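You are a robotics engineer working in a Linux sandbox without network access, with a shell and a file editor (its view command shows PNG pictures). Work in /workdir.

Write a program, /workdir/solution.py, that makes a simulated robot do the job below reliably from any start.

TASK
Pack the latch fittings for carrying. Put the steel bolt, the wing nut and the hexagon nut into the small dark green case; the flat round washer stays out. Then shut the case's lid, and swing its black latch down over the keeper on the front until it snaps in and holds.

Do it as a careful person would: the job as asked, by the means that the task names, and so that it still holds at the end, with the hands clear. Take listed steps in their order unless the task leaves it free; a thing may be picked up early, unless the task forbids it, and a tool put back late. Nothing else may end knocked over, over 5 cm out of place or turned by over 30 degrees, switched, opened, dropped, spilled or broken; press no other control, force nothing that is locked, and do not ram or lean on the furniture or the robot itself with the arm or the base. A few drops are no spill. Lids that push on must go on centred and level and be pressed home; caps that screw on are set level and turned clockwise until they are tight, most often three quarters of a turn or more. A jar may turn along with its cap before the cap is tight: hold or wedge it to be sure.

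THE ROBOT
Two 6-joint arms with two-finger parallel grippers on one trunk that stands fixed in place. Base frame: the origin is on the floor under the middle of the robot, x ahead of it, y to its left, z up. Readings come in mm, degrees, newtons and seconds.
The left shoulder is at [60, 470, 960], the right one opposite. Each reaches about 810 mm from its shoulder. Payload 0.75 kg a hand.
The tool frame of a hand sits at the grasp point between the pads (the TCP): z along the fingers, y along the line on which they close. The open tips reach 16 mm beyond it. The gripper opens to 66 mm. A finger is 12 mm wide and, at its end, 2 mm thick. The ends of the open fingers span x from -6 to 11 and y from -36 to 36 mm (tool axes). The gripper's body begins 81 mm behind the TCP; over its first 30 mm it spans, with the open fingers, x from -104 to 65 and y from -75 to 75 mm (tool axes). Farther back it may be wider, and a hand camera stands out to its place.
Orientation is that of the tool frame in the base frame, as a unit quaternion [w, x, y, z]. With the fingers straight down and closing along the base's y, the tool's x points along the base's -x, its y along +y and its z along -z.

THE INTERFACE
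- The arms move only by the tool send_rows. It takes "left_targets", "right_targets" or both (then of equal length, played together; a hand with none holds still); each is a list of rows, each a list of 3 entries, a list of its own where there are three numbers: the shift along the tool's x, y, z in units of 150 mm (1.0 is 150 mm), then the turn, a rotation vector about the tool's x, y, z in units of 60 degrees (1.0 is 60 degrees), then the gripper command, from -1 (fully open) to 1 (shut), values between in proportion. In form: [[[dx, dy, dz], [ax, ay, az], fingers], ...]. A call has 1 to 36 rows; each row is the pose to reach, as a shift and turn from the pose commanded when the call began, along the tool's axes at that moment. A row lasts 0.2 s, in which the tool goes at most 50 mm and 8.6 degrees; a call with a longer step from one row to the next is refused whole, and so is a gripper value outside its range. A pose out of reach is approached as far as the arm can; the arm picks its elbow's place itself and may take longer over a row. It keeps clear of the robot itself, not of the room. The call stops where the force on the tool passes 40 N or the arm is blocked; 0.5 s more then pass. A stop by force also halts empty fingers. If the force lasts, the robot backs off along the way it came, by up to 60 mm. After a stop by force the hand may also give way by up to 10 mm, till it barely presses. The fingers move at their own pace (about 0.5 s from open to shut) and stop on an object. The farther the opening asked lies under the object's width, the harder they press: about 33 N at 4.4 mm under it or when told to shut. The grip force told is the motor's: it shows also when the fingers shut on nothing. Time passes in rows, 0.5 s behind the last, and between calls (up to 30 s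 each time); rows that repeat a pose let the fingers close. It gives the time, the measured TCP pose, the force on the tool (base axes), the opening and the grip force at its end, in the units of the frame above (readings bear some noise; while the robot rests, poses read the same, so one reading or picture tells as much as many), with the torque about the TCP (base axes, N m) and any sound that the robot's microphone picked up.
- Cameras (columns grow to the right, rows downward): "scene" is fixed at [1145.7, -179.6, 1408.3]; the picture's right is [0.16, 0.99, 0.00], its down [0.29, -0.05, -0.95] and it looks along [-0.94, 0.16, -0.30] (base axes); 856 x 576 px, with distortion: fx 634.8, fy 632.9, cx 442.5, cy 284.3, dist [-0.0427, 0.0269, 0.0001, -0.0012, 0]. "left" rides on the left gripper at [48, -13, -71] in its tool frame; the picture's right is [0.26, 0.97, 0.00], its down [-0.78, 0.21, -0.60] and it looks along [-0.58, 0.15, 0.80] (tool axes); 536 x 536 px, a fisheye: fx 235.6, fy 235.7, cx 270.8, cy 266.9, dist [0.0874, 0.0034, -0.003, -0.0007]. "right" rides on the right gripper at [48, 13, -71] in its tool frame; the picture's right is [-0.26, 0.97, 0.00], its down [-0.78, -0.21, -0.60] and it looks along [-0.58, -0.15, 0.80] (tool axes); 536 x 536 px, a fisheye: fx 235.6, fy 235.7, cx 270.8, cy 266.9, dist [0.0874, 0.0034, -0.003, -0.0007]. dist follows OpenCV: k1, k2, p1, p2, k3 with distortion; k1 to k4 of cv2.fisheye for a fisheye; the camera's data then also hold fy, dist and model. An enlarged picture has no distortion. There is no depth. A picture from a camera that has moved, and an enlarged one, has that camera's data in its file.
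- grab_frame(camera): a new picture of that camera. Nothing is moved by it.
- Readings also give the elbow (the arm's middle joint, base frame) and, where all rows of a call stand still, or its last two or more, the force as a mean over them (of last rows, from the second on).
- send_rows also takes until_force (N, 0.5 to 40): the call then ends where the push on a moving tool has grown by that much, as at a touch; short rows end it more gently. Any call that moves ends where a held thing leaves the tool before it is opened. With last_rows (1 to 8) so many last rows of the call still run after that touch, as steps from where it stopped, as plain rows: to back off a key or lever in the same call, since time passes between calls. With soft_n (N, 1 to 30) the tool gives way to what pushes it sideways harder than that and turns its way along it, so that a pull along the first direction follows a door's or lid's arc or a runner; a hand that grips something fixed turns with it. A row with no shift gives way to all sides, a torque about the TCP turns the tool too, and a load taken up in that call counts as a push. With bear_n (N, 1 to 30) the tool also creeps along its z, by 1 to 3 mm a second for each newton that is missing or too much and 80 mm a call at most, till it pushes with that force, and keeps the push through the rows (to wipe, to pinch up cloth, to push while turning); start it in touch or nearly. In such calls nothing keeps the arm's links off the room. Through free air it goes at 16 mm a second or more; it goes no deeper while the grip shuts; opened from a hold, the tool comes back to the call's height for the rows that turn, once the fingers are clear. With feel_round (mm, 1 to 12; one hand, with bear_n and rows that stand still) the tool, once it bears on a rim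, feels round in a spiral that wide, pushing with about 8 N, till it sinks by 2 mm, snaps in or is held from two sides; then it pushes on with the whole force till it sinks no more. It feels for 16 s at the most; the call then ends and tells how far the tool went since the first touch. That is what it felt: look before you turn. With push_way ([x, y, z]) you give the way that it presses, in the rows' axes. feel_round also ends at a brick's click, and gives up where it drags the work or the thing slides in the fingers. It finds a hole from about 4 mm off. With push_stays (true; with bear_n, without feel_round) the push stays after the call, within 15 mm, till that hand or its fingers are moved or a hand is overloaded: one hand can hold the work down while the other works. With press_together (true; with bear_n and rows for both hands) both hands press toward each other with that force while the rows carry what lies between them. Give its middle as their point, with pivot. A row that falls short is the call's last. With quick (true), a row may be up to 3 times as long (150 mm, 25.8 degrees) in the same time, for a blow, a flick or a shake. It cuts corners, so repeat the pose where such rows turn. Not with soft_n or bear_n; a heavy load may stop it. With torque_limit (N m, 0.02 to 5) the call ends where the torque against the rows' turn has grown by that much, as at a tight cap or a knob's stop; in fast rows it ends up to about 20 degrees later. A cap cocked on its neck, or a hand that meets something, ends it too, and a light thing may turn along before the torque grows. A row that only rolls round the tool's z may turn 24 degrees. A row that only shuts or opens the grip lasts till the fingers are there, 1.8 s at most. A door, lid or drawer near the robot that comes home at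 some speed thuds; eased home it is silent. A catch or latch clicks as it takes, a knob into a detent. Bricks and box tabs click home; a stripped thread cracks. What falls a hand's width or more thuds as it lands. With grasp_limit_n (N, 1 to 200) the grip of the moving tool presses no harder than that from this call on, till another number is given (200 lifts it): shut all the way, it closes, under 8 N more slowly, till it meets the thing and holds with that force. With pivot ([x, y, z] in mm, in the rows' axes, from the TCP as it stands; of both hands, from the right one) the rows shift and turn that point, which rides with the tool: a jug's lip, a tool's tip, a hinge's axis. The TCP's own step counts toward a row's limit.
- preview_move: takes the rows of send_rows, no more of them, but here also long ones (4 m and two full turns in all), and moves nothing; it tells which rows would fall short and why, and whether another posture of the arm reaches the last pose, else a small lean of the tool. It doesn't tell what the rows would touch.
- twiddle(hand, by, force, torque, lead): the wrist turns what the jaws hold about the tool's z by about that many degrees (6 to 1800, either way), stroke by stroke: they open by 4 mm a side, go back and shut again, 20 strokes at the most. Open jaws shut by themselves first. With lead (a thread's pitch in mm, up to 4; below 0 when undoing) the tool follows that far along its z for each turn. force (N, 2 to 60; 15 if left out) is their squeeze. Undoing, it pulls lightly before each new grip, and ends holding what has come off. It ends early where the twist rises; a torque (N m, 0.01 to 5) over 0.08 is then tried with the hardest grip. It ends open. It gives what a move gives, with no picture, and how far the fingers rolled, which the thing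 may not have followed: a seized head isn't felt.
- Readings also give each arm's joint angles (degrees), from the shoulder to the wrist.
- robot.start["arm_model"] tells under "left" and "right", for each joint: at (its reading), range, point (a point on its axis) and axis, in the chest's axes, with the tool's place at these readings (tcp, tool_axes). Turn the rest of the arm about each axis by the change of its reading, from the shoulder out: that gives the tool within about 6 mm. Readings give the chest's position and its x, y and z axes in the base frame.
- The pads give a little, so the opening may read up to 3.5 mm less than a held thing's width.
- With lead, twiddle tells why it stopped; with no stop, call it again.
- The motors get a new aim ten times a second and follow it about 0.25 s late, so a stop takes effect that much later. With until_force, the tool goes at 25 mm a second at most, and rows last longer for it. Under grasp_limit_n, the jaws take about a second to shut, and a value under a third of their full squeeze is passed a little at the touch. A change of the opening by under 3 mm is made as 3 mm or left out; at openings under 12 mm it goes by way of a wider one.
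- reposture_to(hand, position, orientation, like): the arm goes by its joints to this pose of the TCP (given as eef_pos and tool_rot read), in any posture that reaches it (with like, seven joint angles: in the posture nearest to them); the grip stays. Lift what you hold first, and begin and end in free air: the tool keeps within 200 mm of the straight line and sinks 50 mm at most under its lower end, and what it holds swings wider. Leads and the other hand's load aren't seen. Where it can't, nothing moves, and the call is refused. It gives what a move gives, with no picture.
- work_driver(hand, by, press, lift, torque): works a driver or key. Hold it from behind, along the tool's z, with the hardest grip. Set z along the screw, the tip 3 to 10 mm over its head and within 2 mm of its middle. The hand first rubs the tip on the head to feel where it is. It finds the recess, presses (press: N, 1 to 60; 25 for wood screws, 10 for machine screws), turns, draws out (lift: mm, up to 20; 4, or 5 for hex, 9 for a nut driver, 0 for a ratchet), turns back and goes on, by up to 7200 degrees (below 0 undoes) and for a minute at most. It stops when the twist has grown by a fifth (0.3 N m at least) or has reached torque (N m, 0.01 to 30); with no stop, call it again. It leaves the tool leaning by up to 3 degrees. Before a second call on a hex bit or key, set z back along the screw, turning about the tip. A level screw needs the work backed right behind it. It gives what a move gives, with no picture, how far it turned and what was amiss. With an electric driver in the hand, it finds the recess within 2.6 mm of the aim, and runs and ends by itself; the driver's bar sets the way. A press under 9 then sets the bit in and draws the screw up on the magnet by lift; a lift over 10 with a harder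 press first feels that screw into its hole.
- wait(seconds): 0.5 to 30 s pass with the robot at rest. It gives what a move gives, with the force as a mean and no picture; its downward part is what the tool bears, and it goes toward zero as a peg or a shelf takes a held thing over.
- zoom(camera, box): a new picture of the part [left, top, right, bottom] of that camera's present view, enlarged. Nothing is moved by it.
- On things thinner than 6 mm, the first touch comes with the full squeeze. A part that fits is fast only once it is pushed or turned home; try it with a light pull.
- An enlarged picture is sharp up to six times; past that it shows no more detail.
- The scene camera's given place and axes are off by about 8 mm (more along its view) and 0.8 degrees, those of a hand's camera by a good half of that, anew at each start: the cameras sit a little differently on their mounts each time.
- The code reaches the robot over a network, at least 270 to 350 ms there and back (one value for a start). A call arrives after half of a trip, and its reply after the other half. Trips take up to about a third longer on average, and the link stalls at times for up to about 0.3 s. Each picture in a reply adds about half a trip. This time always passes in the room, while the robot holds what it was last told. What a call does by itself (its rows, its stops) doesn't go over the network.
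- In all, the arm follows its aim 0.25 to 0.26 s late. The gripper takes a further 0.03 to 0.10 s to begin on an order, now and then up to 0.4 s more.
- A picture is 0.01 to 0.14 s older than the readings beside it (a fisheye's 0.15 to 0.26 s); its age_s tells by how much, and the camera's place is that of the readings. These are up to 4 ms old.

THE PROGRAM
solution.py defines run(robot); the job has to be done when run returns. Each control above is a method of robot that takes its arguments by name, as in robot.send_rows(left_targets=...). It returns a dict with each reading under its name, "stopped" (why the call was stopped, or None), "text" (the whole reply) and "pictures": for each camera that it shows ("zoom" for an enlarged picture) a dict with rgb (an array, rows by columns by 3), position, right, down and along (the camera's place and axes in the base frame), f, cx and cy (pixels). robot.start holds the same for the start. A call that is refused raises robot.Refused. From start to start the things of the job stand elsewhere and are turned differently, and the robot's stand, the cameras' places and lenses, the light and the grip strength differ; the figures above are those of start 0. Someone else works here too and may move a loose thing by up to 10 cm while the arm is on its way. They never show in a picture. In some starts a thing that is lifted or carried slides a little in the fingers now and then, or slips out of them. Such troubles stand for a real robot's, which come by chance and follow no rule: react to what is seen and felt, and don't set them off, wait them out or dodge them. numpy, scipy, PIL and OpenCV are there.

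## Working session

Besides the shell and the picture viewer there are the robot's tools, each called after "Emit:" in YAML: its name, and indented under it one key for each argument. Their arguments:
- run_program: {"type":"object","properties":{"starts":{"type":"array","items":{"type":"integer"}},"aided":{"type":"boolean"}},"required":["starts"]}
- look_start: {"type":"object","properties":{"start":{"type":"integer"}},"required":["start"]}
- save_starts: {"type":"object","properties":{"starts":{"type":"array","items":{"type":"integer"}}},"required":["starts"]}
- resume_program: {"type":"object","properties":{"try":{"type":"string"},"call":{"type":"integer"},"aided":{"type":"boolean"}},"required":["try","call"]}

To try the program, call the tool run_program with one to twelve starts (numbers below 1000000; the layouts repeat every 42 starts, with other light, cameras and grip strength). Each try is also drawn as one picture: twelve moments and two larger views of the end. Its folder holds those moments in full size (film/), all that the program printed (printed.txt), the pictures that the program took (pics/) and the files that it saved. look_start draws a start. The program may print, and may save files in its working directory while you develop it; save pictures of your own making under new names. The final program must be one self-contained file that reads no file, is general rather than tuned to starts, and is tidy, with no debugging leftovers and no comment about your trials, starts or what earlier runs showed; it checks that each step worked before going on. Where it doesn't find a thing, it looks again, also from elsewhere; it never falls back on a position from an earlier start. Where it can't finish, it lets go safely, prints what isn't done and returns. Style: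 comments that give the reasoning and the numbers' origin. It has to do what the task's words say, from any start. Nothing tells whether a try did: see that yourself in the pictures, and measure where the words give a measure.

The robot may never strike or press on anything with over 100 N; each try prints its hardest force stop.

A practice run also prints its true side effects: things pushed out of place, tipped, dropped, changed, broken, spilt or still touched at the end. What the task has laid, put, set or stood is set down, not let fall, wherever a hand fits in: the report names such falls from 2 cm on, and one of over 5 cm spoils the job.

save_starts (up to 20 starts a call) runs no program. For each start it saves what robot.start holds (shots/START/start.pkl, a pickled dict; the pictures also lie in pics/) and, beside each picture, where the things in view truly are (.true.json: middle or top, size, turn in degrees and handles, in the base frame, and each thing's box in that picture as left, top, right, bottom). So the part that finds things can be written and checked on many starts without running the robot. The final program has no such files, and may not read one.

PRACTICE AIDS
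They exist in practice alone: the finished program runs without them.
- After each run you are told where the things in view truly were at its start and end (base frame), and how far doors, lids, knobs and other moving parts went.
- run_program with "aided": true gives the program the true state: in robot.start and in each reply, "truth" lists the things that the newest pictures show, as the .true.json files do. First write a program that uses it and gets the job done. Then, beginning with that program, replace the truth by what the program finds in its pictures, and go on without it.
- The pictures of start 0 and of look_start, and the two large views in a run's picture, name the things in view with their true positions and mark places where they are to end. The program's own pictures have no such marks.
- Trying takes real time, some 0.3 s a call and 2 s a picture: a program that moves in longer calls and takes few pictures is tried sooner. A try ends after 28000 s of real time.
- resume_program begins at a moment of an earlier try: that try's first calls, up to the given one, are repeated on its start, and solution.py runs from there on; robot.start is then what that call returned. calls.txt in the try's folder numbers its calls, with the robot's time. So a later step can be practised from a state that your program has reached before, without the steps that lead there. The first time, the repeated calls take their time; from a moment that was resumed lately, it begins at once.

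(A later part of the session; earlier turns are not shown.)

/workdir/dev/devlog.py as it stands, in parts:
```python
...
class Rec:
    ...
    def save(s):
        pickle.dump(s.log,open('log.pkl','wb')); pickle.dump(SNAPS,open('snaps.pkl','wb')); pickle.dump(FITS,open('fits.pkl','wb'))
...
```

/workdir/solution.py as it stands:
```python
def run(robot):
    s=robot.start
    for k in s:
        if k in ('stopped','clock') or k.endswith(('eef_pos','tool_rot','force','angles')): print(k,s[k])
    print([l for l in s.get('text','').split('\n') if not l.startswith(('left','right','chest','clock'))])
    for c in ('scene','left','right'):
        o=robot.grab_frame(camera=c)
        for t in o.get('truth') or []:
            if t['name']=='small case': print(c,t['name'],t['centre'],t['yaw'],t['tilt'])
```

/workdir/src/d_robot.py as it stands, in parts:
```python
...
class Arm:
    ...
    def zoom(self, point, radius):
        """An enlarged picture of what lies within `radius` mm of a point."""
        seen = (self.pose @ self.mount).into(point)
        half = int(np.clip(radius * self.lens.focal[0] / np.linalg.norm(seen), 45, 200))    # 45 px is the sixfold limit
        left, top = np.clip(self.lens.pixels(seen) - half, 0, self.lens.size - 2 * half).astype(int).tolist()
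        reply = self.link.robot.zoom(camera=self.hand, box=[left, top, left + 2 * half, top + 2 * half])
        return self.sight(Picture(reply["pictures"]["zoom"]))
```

View /workdir/runs/040_start1021/film.png

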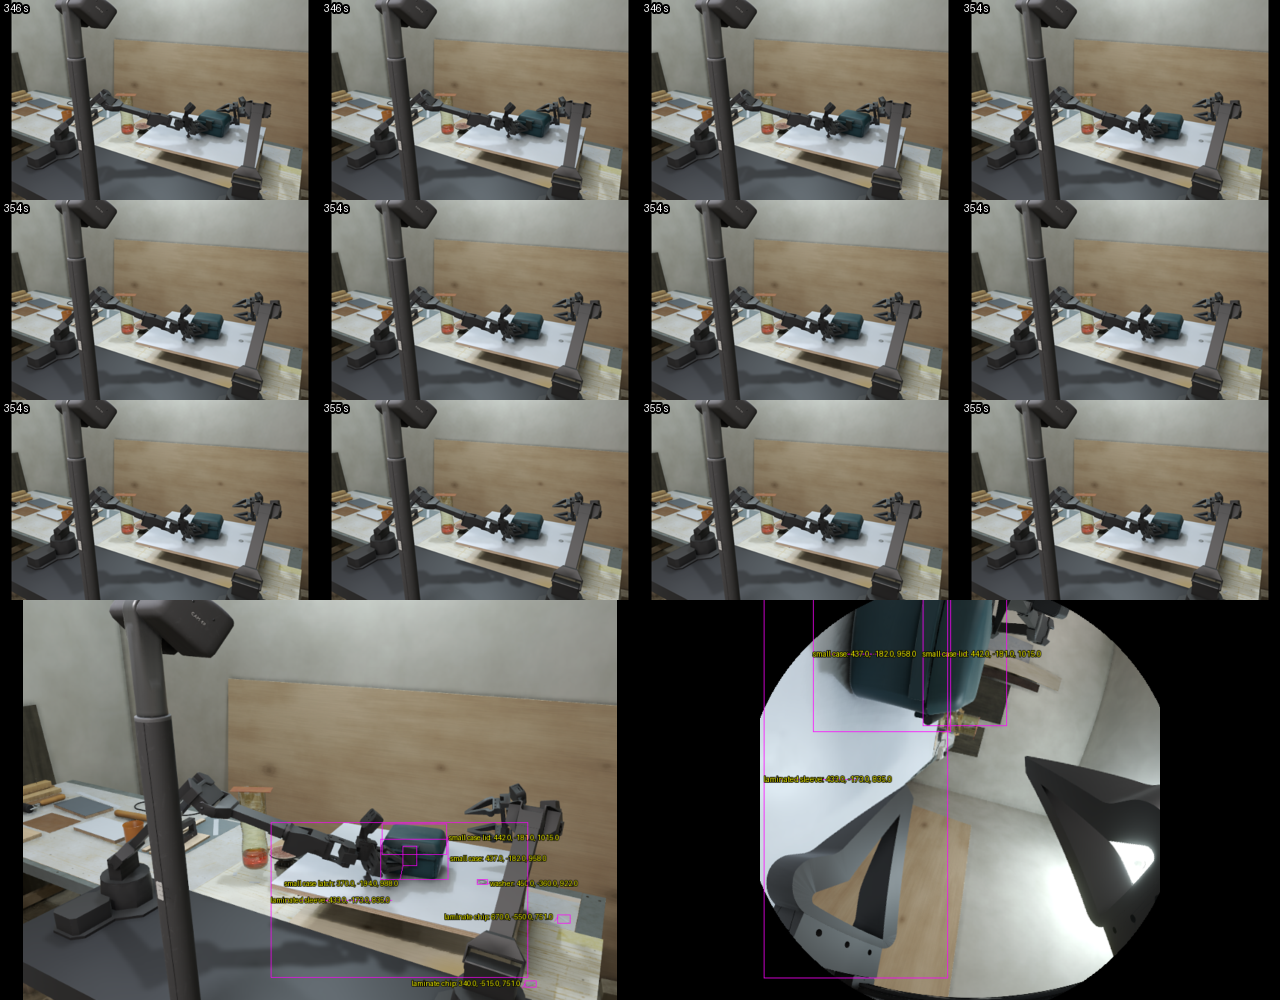

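View /workdir/runs/040_start1021/pics/172_left.png

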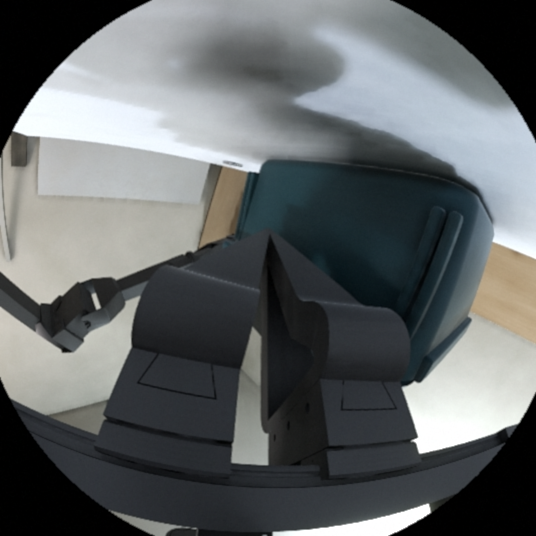

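```bash
cd /workdir && cat src/a_geometry.py
```

```text
import cv2
import numpy as np
from scipy.ndimage import maximum_filter
from scipy.spatial import ConvexHull
from scipy.spatial.transform import Rotation

# ---------------------------------------------------------------------------
# Frames and shapes. Lengths are in mm, angles in degrees.
# ---------------------------------------------------------------------------

BOARD_Z = 921.0     # top of the white work board; each look corrects the hand's height over it
UP = np.array([0.0, 0.0, 1.0])


def turn(vector):
    return cv2.Rodrigues(np.radians(np.asarray(vector, float)))[0]


def turn_between(start, end):
    """The rotation vector (base axes) that takes one orientation to another."""
    return Rotation.from_matrix(end @ start.T).as_rotvec(degrees=True)


def yaw_of(R):
    return np.degrees(np.arctan2(R[1, 0], R[0, 0]))


def unit(v):
    v = np.asarray(v, float)
    return v / (np.linalg.norm(v, axis=-1, keepdims=True) + 1e-12)


def wrap(angle, period=360.0):
    return (angle + period / 2) % period - period / 2


class Pose:
    """A rigid frame: origin p, axes R (as columns)."""

    def __init__(self, p, R):
        self.p, self.R = np.array(p, float), np.array(R, float)

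    @staticmethod
    def on_board(place):
        """The frame of a thing that stands on the board at (x, y, yaw)."""
        return Pose([place[0], place[1], BOARD_Z], turn([0, 0, place[2]]))

    def __matmul__(self, other):
        return Pose(self.out(other.p), self.R @ other.R)

    def inverse(self):
        return Pose(-self.p @ self.R, self.R.T)

    def out(self, points):
        return np.asarray(points, float) @ self.R.T + self.p

    def into(self, points):
        return (np.asarray(points, float) - self.p) @ self.R

    def shifted(self, shift):
        return Pose(self.p + shift, self.R)

    def nudged(self, twist):
        """Shifted by twist[:3] and turned about its own origin by twist[3:]."""
        return Pose(self.p + twist[:3], turn(twist[3:6]) @ self.R)

    def twist_to(self, other):
        return np.r_[other.p - self.p, turn_between(self.R, other.R)]


class Solid:
    """A convex piece of a model, able to tell its outline from any viewpoint."""

    def __init__(self, points):
        self.points = np.asarray(points, float)
        hull = ConvexHull(self.points)
        self.faces = hull.equations
        self.planes = np.unique(hull.equations.round(4), axis=0)
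        edges = np.array([(corners[k - 1], corners[k - 2], i, j)
                          for i, (corners, beside) in enumerate(zip(hull.simplices, hull.neighbors))
                          for k, j in enumerate(beside)
                          if j > i and self.faces[i, :3] @ self.faces[j, :3] < 0.99999])
        self.ends, self.sides = self.points[edges[:, :2]], edges[:, 2:]

    def rim(self, eye, step, creases=False):
        """Points on the outline (and on sharp creases that face the eye), with the direction along
        it and the one out of the piece."""
        facing = (self.faces[:, :3] @ eye + self.faces[:, 3] > 0)[self.sides]
        on_rim = facing[:, 0] != facing[:, 1]
        if creases:
            on_rim |= facing.all(1) & (np.prod(self.faces[self.sides, :3], 1).sum(1) < 0.6)
        ends, sides = self.ends[on_rim], self.sides[on_rim]
        reach = np.r_[0, np.cumsum(np.linalg.norm(ends[:, 1] - ends[:, 0], axis=1))]
        at = np.arange(step / 2, reach[-1], step)
        edge = np.searchsorted(reach, at) - 1
        along = unit(ends[edge, 1] - ends[edge, 0])
        points = ends[edge, 0] + along * (at - reach[edge])[:, None]
        outward = unit(np.cross(along, points - eye))
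        outward *= np.sign(np.sum(outward * self.faces[sides[edge], :3].sum(1), 1))[:, None]
        return points, along, outward

    def entry(self, eye, points):
        """Where the ray from the eye through each point enters the piece: 1 at the point, inf if it misses."""
        rate = (points - eye) @ self.planes[:, :3].T
        at = -(self.planes[:, :3] @ eye + self.planes[:, 3]) / np.where(np.abs(rate) < 1e-9, 1e-9, rate)
        enters = np.where(rate < 0, at, 0).max(1)
        return np.where(enters < np.where(rate >= 0, at, np.inf).min(1), enters, np.inf)


def first_entry(solids, eye, points):
    return np.min([np.full(len(points), np.inf)] + [s.entry(eye, points) for s in solids], axis=0)


def outline(solids, eye, step):
    """The outline of several pieces together, as an array of (point, along, outward)."""
    pieces = []
    for solid in solids:
        rim = np.stack(solid.rim(eye, step), 1)
        others = [s for s in solids if s is not solid]
        pieces.append(rim[np.isinf(first_entry(others, eye, rim[:, 0] + 0.3 * step * rim[:, 2]))])
    return np.concatenate(pieces)


def box(x0, x1, y0, y1, z0, z1):
    return np.array([(x, y, z) for x in (x0, x1) for y in (y0, y1) for z in (z0, z1)], float)


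def block_distance(points, sides, radius=0.0):
    """How far points lie outside a block (x from, x to, y from, ...) with rounded edges; negative inside."""
    beyond = [np.abs(points[..., k] - (low + high) / 2) - ((high - low) / 2 - radius)
              for k, (low, high) in enumerate(zip(sides[0::2], sides[1::2]))]
    outside = np.sqrt(sum(np.maximum(b, 0) ** 2 for b in beyond))
    return outside + np.minimum(np.maximum.reduce(beyond), 0) - radius


def rounded_rectangle(x0, x1, half_width, radius, z):
    y = half_width - radius
    corners = ((x1 - radius, y, 0), (x0 + radius, y, 90), (x0 + radius, -y, 180), (x1 - radius, -y, 270))
    return [(cx + radius * np.cos(a), cy + radius * np.sin(a), z)
            for cx, cy, start in corners for a in np.radians(start + np.linspace(0, 90, 5))]


def shell(z_rim, z_end, taper, fillet):
    """One half of the case: a rounded tray that narrows from its rim to its closed end."""
    points = rounded_rectangle(-55.6, 65, 75.1, 14.5, z_rim)
    for a in np.radians([0, 30, 60, 90]):
        cut = fillet * (1 - np.cos(a))
        z = z_end + np.sign(z_rim - z_end) * fillet * (1 - np.sin(a))
        points += rounded_rectangle(-55.6 + taper + cut, 65 - taper - cut, 75.1 - taper - cut, 14.5 - cut, z)
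    return np.array(points)


# The case, measured on enlarged pictures. Its frame stands on the board under its middle, with x
# from the keeper to the hinge. Lid and latch are given as they lie when shut.
HINGE = np.array([69.0, 0.0, 76.0])
LATCH_PIVOT = np.array([-61.0, 0.0, 86.0])
LID_OPEN, LATCH_OPEN = 105.0, 80.0
RIM_Z, LID_TOP_Z, FLOOR_Z = 75.0, 101.0, 3.0
BODY = [Solid(p) for p in (
    shell(RIM_Z, 0, 5.3, 7.4),
    box(-65, -50, -63, 63, 64, RIM_Z),              # the keeper
    box(-43, 53, -77.6, 77.6, 63.5, RIM_Z),         # ledges along the sides
    box(-56, -50, 63, 67.5, 12, 62), box(-56, -50, -67.5, -63, 12, 62))]   # ribs on the front
LID = [shell(75.8, LID_TOP_Z, 6.6, 12), box(-64.6, -50, -21.5, 21.5, 81, 90)]
LATCH = [box(-71, -67.3, -16, 16, 43, 87.5), box(-67.3, -57.5, -16, 16, 56, 59)]


def lid_frame(lid):
    R = turn([0, lid, 0])
    return Pose(HINGE - R @ HINGE, R)


def latch_frame(lid, latch):
    R = turn([0, latch, 0])
    return lid_frame(lid) @ Pose(LATCH_PIVOT - R @ LATCH_PIVOT, R)


def case_solids(lid):
    return BODY + [Solid(lid_frame(lid).out(p)) for p in LID]


def latch_solids(lid, latch):
    return [Solid(latch_frame(lid, latch).out(p)) for p in LATCH]


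# A finger in the tool frame, measured on the hand cameras' pictures: sections (z, x from, x to,
# y from, y to), with y counted outward from the pad. The middle of the tips lies beside the TCP.
FINGER = np.array([(16, -0.1, 9.8, 0.2, 1.9), (-24, -14, 18.5, 3.6, 19.3), (-54, -26, 27, 4, 27), (-70, -26, 24, 4, 27)])
TIP = np.array([4.9, 0.0, 16.0])
FULL_GAP = 66.0


def finger_solids(gap, sections):
    return [Solid([(x, side * (gap / 2 + y), z) for z, x0, x1, y0, y1 in sections for x in (x0, x1) for y in (y0, y1)])
            for side in (1, -1)]


# ---------------------------------------------------------------------------
# The arms: links of 306, 300 and 200 mm with a spherical wrist, as in the robot's arm model.
# Joint angles are counted as for the right arm; the third, fixed joint is left out.
# ---------------------------------------------------------------------------

SHOULDER = {"left": np.array([60.0, 470.0, 960.0]), "right": np.array([60.0, -470.0, 960.0])}
UPPER_ARM, FOREARM, WRIST_TO_TCP = np.array([60.0, 0.0, 300.0]), 300.0, 200.0
TOOL_ON_WRIST = np.array([[0.0, 0, 1], [0, 1, 0], [-1, 0, 0]])


def forward(hand, q):
    """The tool's pose, and the axis and a point of each joint."""
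    p, R, axes, points = SHOULDER[hand], np.eye(3), [], []
    links = ((2, q[0], 0), (1, q[1], UPPER_ARM), (1, q[2] - 90, [FOREARM, 0, 0]),
             (0, q[3], 0), (1, q[4], 0), (0, q[5], [WRIST_TO_TCP, 0, 0]))
    for axis, angle, link in links:
        axes.append(R[:, axis])
        points.append(p)
        R = R @ turn(np.eye(3)[axis] * angle)
        p = p + R @ (np.zeros(3) + link)
    return Pose(p, R @ TOOL_ON_WRIST), np.array(axes), np.array(points)


def inverse(hand, pose):
    """Joint angles for a pose (elbow up, wrist bent down), and how much shorter the arm is than when
    straight. A pose out of reach is approached as far as the elbow's end allows."""
    wrist = pose.p - WRIST_TO_TCP * pose.R[:, 2] - SHOULDER[hand]
    upper, span = np.linalg.norm(UPPER_ARM), np.linalg.norm(wrist)
    spare = upper + FOREARM - span
    span = min(span, upper + FOREARM - 6)
    rise = np.degrees(np.arctan2(wrist[2], np.hypot(wrist[0], wrist[1])))
    at_shoulder = np.degrees(np.arccos(np.clip((upper ** 2 + span ** 2 - FOREARM ** 2) / (2 * upper * span), -1, 1)))
    at_wrist = np.degrees(np.arccos(np.clip((FOREARM ** 2 + span ** 2 - upper ** 2) / (2 * FOREARM * span), -1, 1)))
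    q0 = np.degrees(np.arctan2(wrist[1], wrist[0]))
    q1 = np.degrees(np.arctan2(UPPER_ARM[2], UPPER_ARM[0])) - rise - at_shoulder
    forearm_dip = at_wrist - rise
    M = (turn([0, 0, q0]) @ turn([0, forearm_dip, 0])).T @ pose.R @ TOOL_ON_WRIST.T
    wrist_angles = np.degrees([np.arctan2(M[1, 0], -M[2, 0]), np.arccos(np.clip(M[0, 0], -1, 1)),
                               np.arctan2(M[0, 1], M[0, 2])])
    return np.r_[q0, q1, forearm_dip - q1 + 90, wrist_angles], spare


def joint_jacobian(hand, q):
    """How a degree at each joint shifts (mm) and turns (degrees) the tool."""
    tool, axes, points = forward(hand, q)
    return np.r_[np.radians(np.cross(axes, tool.p - points)).T, axes.T]
```

```bash
cd /workdir && cat > dev/probe.py <<'EOF'
def run(robot):
    s=robot.start
    for k in s:
        if k in ('stopped','clock','heard') or k.endswith(('eef_pos','tool_rot','force','angles')): print(k,s[k])
    print([l for l in s.get('text','').split('\n') if not l.startswith(('left','right','chest','clock'))])
    robot.zoom(camera='left',box=[160,130,400,370])
    for c in ('scene',):
        o=robot.grab_frame(camera=c)
        for t in o.get('truth') or []:
            if 'case' in t['name']: print(c,t)
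EOF
cp dev/probe.py solution.py
```

```text
(no output)
```

Emit:
resume_program:
  try: "037_start1021"
  call: 126
  aided: true

```text
start 1021: the program ran to its end; ended at 337 s after 2 calls; force stops 0; side effects: bit case latch1 is still touched; picture: runs/041_start1021/film.png
truly, at the start (base frame, mm): bolt middle [256.0, 72.0, 930.0], turned 147.0 degrees; small case middle [475.0, -212.0, 958.0], turned -92.0 degrees; wing nut middle [242.0, -279.0, 931.0], turned 27.0 degrees; nut middle [352.0, 60.0, 925.0], turned -42.0 degrees; small case lid middle [578.0, -216.0, 1054.0], turned to 105.0 degrees (shut 0.0, open 105.0); small case latch middle [596.0, -217.0, 1139.0], turned to 80.0 degrees (shut 0.0, open 80.0); glue spreader middle [525.0, 405.0, 1021.0], turned -65.0 degrees; washer middle [450.0, -360.0, 922.0], turned -90.0 degrees; cut-off glue bottle middle [525.0, 405.0, 885.0], turned -90.0 degrees; laminate chip middle [340.0, -515.0, 751.0], turned -30.0 degrees; used sanding disc middle [485.0, 255.0, 851.0], turned -90.0 degrees; grinder pad middle [485.0, 255.0, 844.0], turned to 0.0 degrees (shut 0.0, open 360.0); laminate chip middle [440.0, 425.0, 751.0], turned 30.0 degrees; laminate chip middle [425.0, 335.0, 751.0], turned -65.0 degrees; staple gun lever middle [523.0, 742.0, 878.0], turned to -0.0 degrees (shut 0.0, open 24.0)
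truly, at the end (base frame, mm): small case middle [476.0, -212.0, 958.0], turned -92.0 degrees; nut middle [461.0, -211.0, 929.0], turned 58.0 degrees; small case lid middle [481.0, -212.0, 1015.0], turned to -0.0 degrees (shut 0.0, open 105.0); small case latch middle [406.0, -209.0, 988.0], turned to 5.7 degrees (shut 0.0, open 80.0); laminated sleeve middle [433.0, -173.0, 835.0], turned -86.0 degrees; washer middle [450.0, -360.0, 922.0], turned -90.0 degrees; laminate chip middle [340.0, -515.0, 751.0], turned -30.0 degrees; laminate chip middle [670.0, -550.0, 751.0], turned 50.0 degrees
truly, parts that move: small case lid turns from 0 (shut) to 105 (open) degrees: 105 at the start, -0 to 105 on the way, -0 at the end; small case latch turns from 0 (shut) to 80 (open) degrees: 80 at the start, 5.7 to 80 on the way, 5.7 at the end; grinder pad turns from 0 (shut) to 360 (open) degrees: 0 at the start, 0 to 0 on the way, 0 at the end; staple gun lever turns from 0 (shut) to 24 (open) degrees: -0 at the start, -0 to -0 on the way, -0 at the end
stopped None
clock 335.7
left_eef_pos [399.5, -195.0, 982.8]
left_tool_rot [0.529, 0.326, 0.734, -0.275]
left_ft_force [-8.3, 17.2, 6.4]
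left_grip_force 20.2
left_joint angles [66.9, 49.9, 0.0, 52.9, -73.0, 15.6, 80.5]
right_eef_pos [545.4, -232.9, 1011.0]
right_tool_rot [0.094, -0.219, 0.71, 0.663]
right_ft_force [22.2, 2.1, -4.5]
right_grip_force 0.0
right_joint angles [4.5, 41.0, 0.0, 71.7, 82.7, 91.9, -48.4]
[]
scene {'name': 'small case', 'centre': [476.0, -212.0, 958.0], 'size': [150.0, 130.0, 75.0], 'yaw': -92.0, 'tilt': 0, 'foot_top_z': [921.0, 996.0]}
scene {'name': 'small case lid', 'centre': [481.0, -212.0, 1015.0], 'handles': [[421.0, -259.0, 1008.0]], 'moves': 'turns', 'axis': [0.04, 1.0, 0.0], 'pivot': [545.0, -215.0, 997.0], 'now': -0.0, 'shut_open': [0.0, 105.0]}
scene {'name': 'small case latch', 'centre': [405.0, -209.0, 988.0], 'handles': [[402.0, -209.0, 971.0]], 'moves': 'turns', 'axis': [0.04, 1.0, 0.0], 'pivot': [415.0, -209.0, 1007.0], 'now': 5.7, 'shut_open': [0.0, 80.0]}
```

Emit:
resume_program:
  try: "037_start1021"
  call: 131
  aided: true

```text
start 1021: the program ran to its end; ended at 345 s after 2 calls; force stops 0; side effects: bit case is still touched; bit case latch1 is still touched; picture: runs/042_start1021/film.png
truly, at the start (base frame, mm): bolt middle [256.0, 72.0, 930.0], turned 147.0 degrees; small case middle [475.0, -212.0, 958.0], turned -92.0 degrees; wing nut middle [242.0, -279.0, 931.0], turned 27.0 degrees; nut middle [352.0, 60.0, 925.0], turned -42.0 degrees; small case lid middle [578.0, -216.0, 1054.0], turned to 105.0 degrees (shut 0.0, open 105.0); small case latch middle [596.0, -217.0, 1139.0], turned to 80.0 degrees (shut 0.0, open 80.0); glue spreader middle [525.0, 405.0, 1021.0], turned -65.0 degrees; washer middle [450.0, -360.0, 922.0], turned -90.0 degrees; cut-off glue bottle middle [525.0, 405.0, 885.0], turned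 -90.0 degrees; laminate chip middle [340.0, -515.0, 751.0], turned -30.0 degrees; used sanding disc middle [485.0, 255.0, 851.0], turned -90.0 degrees; grinder pad middle [485.0, 255.0, 844.0], turned to 0.0 degrees (shut 0.0, open 360.0); laminate chip middle [440.0, 425.0, 751.0], turned 30.0 degrees; laminate chip middle [425.0, 335.0, 751.0], turned -65.0 degrees; staple gun lever middle [523.0, 742.0, 878.0], turned to -0.0 degrees (shut 0.0, open 24.0)
truly, at the end (base frame, mm): bolt middle [500.0, -186.0, 934.0], turned -14.0 degrees; small case middle [483.0, -206.0, 958.0], turned -93.0 degrees; small case lid middle [488.0, -206.0, 1015.0], turned to -0.0 degrees (shut 0.0, open 105.0); small case latch middle [414.0, -202.0, 987.0], turned to 3.9 degrees (shut 0.0, open 80.0); laminated sleeve middle [433.0, -173.0, 835.0], turned -86.0 degrees; washer middle [450.0, -360.0, 922.0], turned -90.0 degrees; laminate chip middle [340.0, -515.0, 751.0], turned -30.0 degrees; laminate chip middle [670.0, -550.0, 751.0], turned 50.0 degrees
truly, parts that move: small case lid turns from 0 (shut) to 105 (open) degrees: 105 at the start, -0 to 105 on the way, -0 at the end; small case latch turns from 0 (shut) to 80 (open) degrees: 80 at the start, 3.9 to 80 on the way, 3.9 at the end; grinder pad turns from 0 (shut) to 360 (open) degrees: 0 at the start, 0 to 0 on the way, 0 at the end; staple gun lever turns from 0 (shut) to 24 (open) degrees: -0 at the start, -0 to -0 on the way, -0 at the end
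stopped None
clock 344.3
left_eef_pos [408.6, -181.9, 972.8]
left_tool_rot [0.53, 0.33, 0.736, -0.262]
left_ft_force [-13.0, -13.7, -0.3]
left_grip_force 20.1
left_joint angles [65.8, 48.6, 0.0, 56.9, -79.5, 14.9, 86.1]
right_eef_pos [546.1, -225.2, 1011.2]
right_tool_rot [0.101, -0.23, 0.709, 0.659]
right_ft_force [-3.6, -5.1, 4.9]
right_grip_force 0.0
right_joint angles [5.4, 41.2, 0.0, 71.0, 82.7, 91.1, -49.2]
[]
scene {'name': 'small case', 'centre': [483.0, -206.0, 958.0], 'size': [150.0, 130.0, 75.0], 'yaw': -93.0, 'tilt': 0, 'foot_top_z': [921.0, 996.0]}
scene {'name': 'small case lid', 'centre': [488.0, -206.0, 1015.0], 'handles': [[428.0, -252.0, 1008.0]], 'moves': 'turns', 'axis': [0.06, 1.0, 0.0], 'pivot': [552.0, -209.0, 997.0], 'now': -0.0, 'shut_open': [0.0, 105.0]}
scene {'name': 'small case latch', 'centre': [414.0, -202.0, 987.0], 'handles': [[411.0, -201.0, 971.0]], 'moves': 'turns', 'axis': [0.06, 1.0, 0.0], 'pivot': [422.0, -202.0, 1007.0], 'now': 3.9, 'shut_open': [0.0, 80.0]}
```

Emit:
resume_program:
  try: "037_start1021"
  call: 132
  aided: true

```text
start 1021: the program ran to its end; ended at 347 s after 2 calls; force stops 0; side effects: bit case is still touched; bit case latch1 is still touched; picture: runs/043_start1021/film.png
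truly, at the start (base frame, mm): bolt middle [256.0, 72.0, 930.0], turned 147.0 degrees; small case middle [475.0, -212.0, 958.0], turned -92.0 degrees; wing nut middle [242.0, -279.0, 931.0], turned 27.0 degrees; nut middle [352.0, 60.0, 925.0], turned -42.0 degrees; small case lid middle [578.0, -216.0, 1054.0], turned to 105.0 degrees (shut 0.0, open 105.0); small case latch middle [596.0, -217.0, 1139.0], turned to 80.0 degrees (shut 0.0, open 80.0); glue spreader middle [525.0, 405.0, 1021.0], turned -65.0 degrees; washer middle [450.0, -360.0, 922.0], turned -90.0 degrees; cut-off glue bottle middle [525.0, 405.0, 885.0], turned -90.0 degrees; laminate chip middle [340.0, -515.0, 751.0], turned -30.0 degrees; used sanding disc middle [485.0, 255.0, 851.0], turned -90.0 degrees; grinder pad middle [485.0, 255.0, 844.0], turned to 0.0 degrees (shut 0.0, open 360.0); laminate chip middle [440.0, 425.0, 751.0], turned 30.0 degrees; laminate chip middle [425.0, 335.0, 751.0], turned -65.0 degrees; staple gun lever middle [523.0, 742.0, 878.0], turned to -0.0 degrees (shut 0.0, open 24.0)
truly, at the end (base frame, mm): bolt middle [498.0, -183.0, 934.0], turned -13.0 degrees; small case middle [482.0, -203.0, 958.0], turned -92.0 degrees; small case lid middle [487.0, -203.0, 1015.0], turned to -0.0 degrees (shut 0.0, open 105.0); small case latch middle [413.0, -200.0, 987.0], turned to 0.4 degrees (shut 0.0, open 80.0); laminated sleeve middle [433.0, -173.0, 835.0], turned -86.0 degrees; washer middle [450.0, -360.0, 922.0], turned -90.0 degrees; laminate chip middle [340.0, -515.0, 751.0], turned -30.0 degrees; laminate chip middle [670.0, -550.0, 751.0], turned 50.0 degrees
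truly, parts that move: small case lid turns from 0 (shut) to 105 (open) degrees: 105 at the start, -0 to 105 on the way, -0 at the end; small case latch turns from 0 (shut) to 80 (open) degrees: 80 at the start, 0.4 to 80 on the way, 0.4 at the end; grinder pad turns from 0 (shut) to 360 (open) degrees: 0 at the start, 0 to 0 on the way, 0 at the end; staple gun lever turns from 0 (shut) to 24 (open) degrees: -0 at the start, -0 to -0 on the way, -0 at the end
stopped None
clock 345.9
left_eef_pos [409.1, -180.5, 971.8]
left_tool_rot [0.531, 0.327, 0.737, -0.261]
left_ft_force [-14.5, -23.7, -0.3]
left_grip_force 20.1
left_joint angles [65.8, 48.5, 0.0, 57.4, -81.9, 15.1, 88.6]
right_eef_pos [544.4, -221.8, 1011.1]
right_tool_rot [0.1, -0.233, 0.708, 0.659]
right_ft_force [2.9, -4.3, 5.5]
right_grip_force 0.0
right_joint angles [5.8, 41.2, 0.0, 71.0, 82.7, 91.1, -49.3]
heard click
['heard: click']
scene {'name': 'small case', 'centre': [482.0, -203.0, 958.0], 'size': [150.0, 130.0, 75.0], 'yaw': -92.0, 'tilt': 0, 'foot_top_z': [921.0, 996.0]}
scene {'name': 'small case lid', 'centre': [487.0, -203.0, 1015.0], 'handles': [[427.0, -250.0, 1008.0]], 'moves': 'turns', 'axis': [0.04, 1.0, 0.0], 'pivot': [550.0, -206.0, 997.0], 'now': -0.0, 'shut_open': [0.0, 105.0]}
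scene {'name': 'small case latch', 'centre': [413.0, -200.0, 987.0], 'handles': [[411.0, -200.0, 970.0]], 'moves': 'turns', 'axis': [0.04, 1.0, 0.0], 'pivot': [421.0, -200.0, 1007.0], 'now': 0.4, 'shut_open': [0.0, 80.0]}
```

```bash
cd /workdir && ls runs/04[123]_start1021/pics && python -c "
from PIL import Image
import glob
fs=[glob.glob(f'runs/04{i}_start1021/pics/*zoom*.png')[0] for i in (1,2,3)]
ims=[Image.open(f).convert('RGB').resize((520,520)) for f in fs]
W=Image.new('RGB',(1560,520))
for i,m in enumerate(ims): W.paste(m.point(lambda v:int(255*(v/255)**0.55)),(520*i,0))
W.save('pics/hook.png')"
```

```text
runs/041_start1021/pics:
159_zoom.json
159_zoom.png
160_scene.json
160_scene.png

runs/042_start1021/pics:
166_zoom.json
166_zoom.png
167_scene.json
167_scene.png

runs/043_start1021/pics:
168_zoom.json
168_zoom.png
169_scene.json
169_scene.png
```

View /workdir/pics/hook.png

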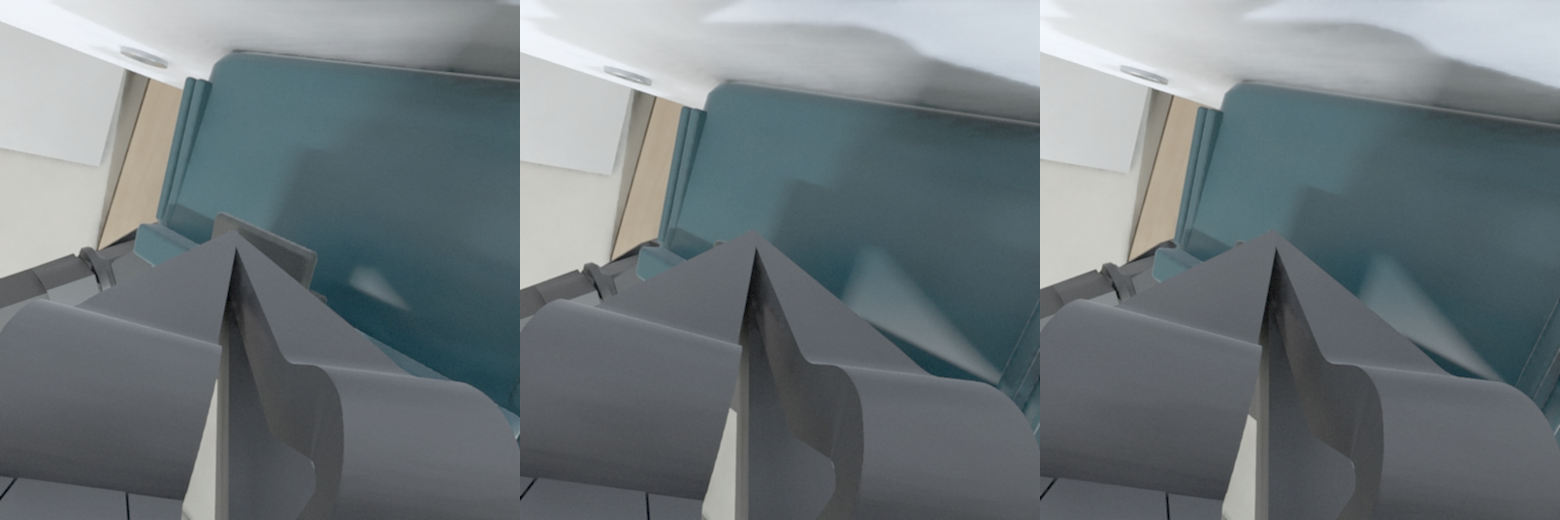

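```bash
cd /workdir && cat > dev/probe.py <<'EOF'
def run(robot):
    def show(o):
        print(o['left_eef_pos'],o['left_ft_force'],o['left_finger_gap'],[(t['centre'],t['yaw'],t['tilt']) for t in o.get('truth') or [] if t['name']=='small case'])
    show(robot.start)
    for i in range(4):
        o=robot.send_rows(left_targets=[[[0,0,-d/150],[0,0,0],1] for d in (4,8,12,12)])
        show(robot.grab_frame(camera='scene'))
        robot.zoom(camera='left',box=[160,130,400,370])
EOF
cp dev/probe.py solution.py
```

```text
(no output)
```

Emit:
resume_program:
  try: "037_start1021"
  call: 133
  aided: true

```text
start 1021: the program crashed; ended at 350 s after 2 calls; force stops 0; side effects: bit case latch1 is still touched; picture: runs/044_start1021/film.png
truly, at the start (base frame, mm): bolt middle [256.0, 72.0, 930.0], turned 147.0 degrees; small case middle [475.0, -212.0, 958.0], turned -92.0 degrees; wing nut middle [242.0, -279.0, 931.0], turned 27.0 degrees; nut middle [352.0, 60.0, 925.0], turned -42.0 degrees; small case lid middle [578.0, -216.0, 1054.0], turned to 105.0 degrees (shut 0.0, open 105.0); small case latch middle [596.0, -217.0, 1139.0], turned to 80.0 degrees (shut 0.0, open 80.0); glue spreader middle [525.0, 405.0, 1021.0], turned -65.0 degrees; washer middle [450.0, -360.0, 922.0], turned -90.0 degrees; cut-off glue bottle middle [525.0, 405.0, 885.0], turned -90.0 degrees; laminate chip middle [340.0, -515.0, 751.0], turned -30.0 degrees; used sanding disc middle [485.0, 255.0, 851.0], turned -90.0 degrees; grinder pad middle [485.0, 255.0, 844.0], turned to 0.0 degrees (shut 0.0, open 360.0); laminate chip middle [440.0, 425.0, 751.0], turned 30.0 degrees; laminate chip middle [425.0, 335.0, 751.0], turned -65.0 degrees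; staple gun lever middle [523.0, 742.0, 878.0], turned to -0.0 degrees (shut 0.0, open 24.0)
truly, at the end (base frame, mm): small case middle [477.0, -192.0, 958.0], turned -91.0 degrees; small case lid middle [482.0, -192.0, 1015.0], turned to -0.0 degrees (shut 0.0, open 105.0); small case latch middle [409.0, -191.0, 987.0], turned to 0.2 degrees (shut 0.0, open 80.0); laminated sleeve middle [433.0, -173.0, 835.0], turned -86.0 degrees; washer middle [450.0, -360.0, 922.0], turned -90.0 degrees; laminate chip middle [340.0, -515.0, 751.0], turned -30.0 degrees; laminate chip middle [670.0, -550.0, 751.0], turned 50.0 degrees
truly, parts that move: small case lid turns from 0 (shut) to 105 (open) degrees: 105 at the start, -0 to 105 on the way, -0 at the end; small case latch turns from 0 (shut) to 80 (open) degrees: 80 at the start, 0.2 to 80 on the way, 0.2 at the end; grinder pad turns from 0 (shut) to 360 (open) degrees: 0 at the start, 0 to 0 on the way, 0 at the end; staple gun lever turns from 0 (shut) to 24 (open) degrees: -0 at the start, -0 to -0 on the way, -0 at the end
[408.3, -178.9, 972.4] [-3.9, 7.3, -0.2] 0.0 [([480.0, -202.0, 958.0], -93.0, 0)]
Traceback (most recent call last):
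  File "solution.py", line 7, in run
    show(robot.grab_frame(camera='scene'))
    ~~~~^^^^^^^^^^^^^^^^^^^^^^^^^^^^^^^^^^
  File "solution.py", line 3, in show
    print(o['left_eef_pos'],o['left_ft_force'],o['left_finger_gap'],[(t['centre'],t['yaw'],t['tilt']) for t in o.get('truth') or [] if t['name']=='small case'])
          ~^^^^^^^^^^^^^^^^
KeyError: 'left_eef_pos'
```

```bash
cd /workdir && cat > dev/probe.py <<'EOF'
def run(robot):
    def show(o):
        t=robot.grab_frame(camera='scene')
        print(o['left_eef_pos'],o['left_ft_force'],o['left_finger_gap'],o['left_grip_force'],[(t['centre'],t['yaw'],t['tilt']) for t in t.get('truth') or [] if t['name']=='small case'])
        robot.zoom(camera='left',box=[160,130,400,370])
    show(robot.start)
    g=1-2*14/66
    show(robot.send_rows(left_targets=[[[0,0,0],[0,0,0],g]]*3))
    for i in range(4):
        show(robot.send_rows(left_targets=[[[0,0,-d/150],[0,0,0],g] for d in (4,8,12,12)]))
EOF
cp dev/probe.py solution.py
```

```text
(no output)
```

Emit:
resume_program:
  try: "037_start1021"
  call: 133
  aided: true

```text
start 1021: the program ran to its end; ended at 363 s after 17 calls; force stops 0; side effects: bit case was pushed out of place; bit case latch1 is still touched; picture: runs/045_start1021/film.png
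truly, at the start (base frame, mm): bolt middle [256.0, 72.0, 930.0], turned 147.0 degrees; small case middle [475.0, -212.0, 958.0], turned -92.0 degrees; wing nut middle [242.0, -279.0, 931.0], turned 27.0 degrees; nut middle [352.0, 60.0, 925.0], turned -42.0 degrees; small case lid middle [578.0, -216.0, 1054.0], turned to 105.0 degrees (shut 0.0, open 105.0); small case latch middle [596.0, -217.0, 1139.0], turned to 80.0 degrees (shut 0.0, open 80.0); glue spreader middle [525.0, 405.0, 1021.0], turned -65.0 degrees; washer middle [450.0, -360.0, 922.0], turned -90.0 degrees; cut-off glue bottle middle [525.0, 405.0, 885.0], turned -90.0 degrees; laminate chip middle [340.0, -515.0, 751.0], turned -30.0 degrees; used sanding disc middle [485.0, 255.0, 851.0], turned -90.0 degrees; grinder pad middle [485.0, 255.0, 844.0], turned to 0.0 degrees (shut 0.0, open 360.0); laminate chip middle [440.0, 425.0, 751.0], turned 30.0 degrees; laminate chip middle [425.0, 335.0, 751.0], turned -65.0 degrees; staple gun lever middle [523.0, 742.0, 878.0], turned to -0.0 degrees (shut 0.0, open 24.0)
truly, at the end (base frame, mm): small case middle [461.0, -155.0, 958.0], turned -86.0 degrees; small case lid middle [466.0, -155.0, 1015.0], turned to 0.3 degrees (shut 0.0, open 105.0); small case latch middle [393.0, -160.0, 988.0], turned to 0.2 degrees (shut 0.0, open 80.0); laminated sleeve middle [433.0, -173.0, 835.0], turned -86.0 degrees; washer middle [450.0, -360.0, 922.0], turned -90.0 degrees; laminate chip middle [340.0, -515.0, 751.0], turned -30.0 degrees; laminate chip middle [670.0, -550.0, 751.0], turned 50.0 degrees; used sanding disc middle [485.0, 255.0, 851.0], turned -90.0 degrees; grinder pad middle [485.0, 255.0, 844.0], turned to 0.0 degrees (shut 0.0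, open 360.0)
truly, parts that move: small case lid turns from 0 (shut) to 105 (open) degrees: 105 at the start, -0 to 105 on the way, 0.3 at the end; small case latch turns from 0 (shut) to 80 (open) degrees: 80 at the start, 0.2 to 80 on the way, 0.2 at the end; grinder pad turns from 0 (shut) to 360 (open) degrees: 0 at the start, 0 to 0 on the way, 0 at the end; staple gun lever turns from 0 (shut) to 24 (open) degrees: -0 at the start, -0 to -0 on the way, -0 at the end
[408.3, -178.9, 972.4] [-3.9, 7.3, -0.2] 0.0 22.4 [([480.0, -202.0, 958.0], -93.0, 0)]
[403.4, -181.2, 972.8] [-4.0, -0.2, -0.1] 13.5 0.1 [([481.0, -201.0, 959.0], -94.0, 0)]
[401.5, -171.6, 972.2] [8.8, -19.2, -6.5] 13.8 0.0 [([479.0, -192.0, 958.0], -95.0, 0)]
[397.4, -161.7, 972.1] [10.1, -18.5, -7.8] 13.8 0.1 [([475.0, -181.0, 958.0], -93.0, 0)]
[390.5, -153.1, 972.2] [10.2, -19.3, -8.5] 13.8 0.1 [([468.0, -166.0, 958.0], -88.0, 0)]
[383.8, -144.8, 973.1] [10.7, -19.9, -9.4] 14.0 0.1 [([461.0, -155.0, 958.0], -86.0, 0)]
```

```bash
cd /workdir && python -c "
from PIL import Image
import glob
fs=sorted(glob.glob('runs/045_start1021/pics/*zoom*.png'))
ims=[Image.open(f).convert('RGB').resize((520,520)) for f in fs]
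W=Image.new('RGB',(1560,1040))
for i,m in enumerate(ims): W.paste(m.point(lambda v:int(255*(v/255)**0.55)),(520*(i%3),520*(i//3)))
W.save('pics/hook.png')"
```

```text
(no output)
```

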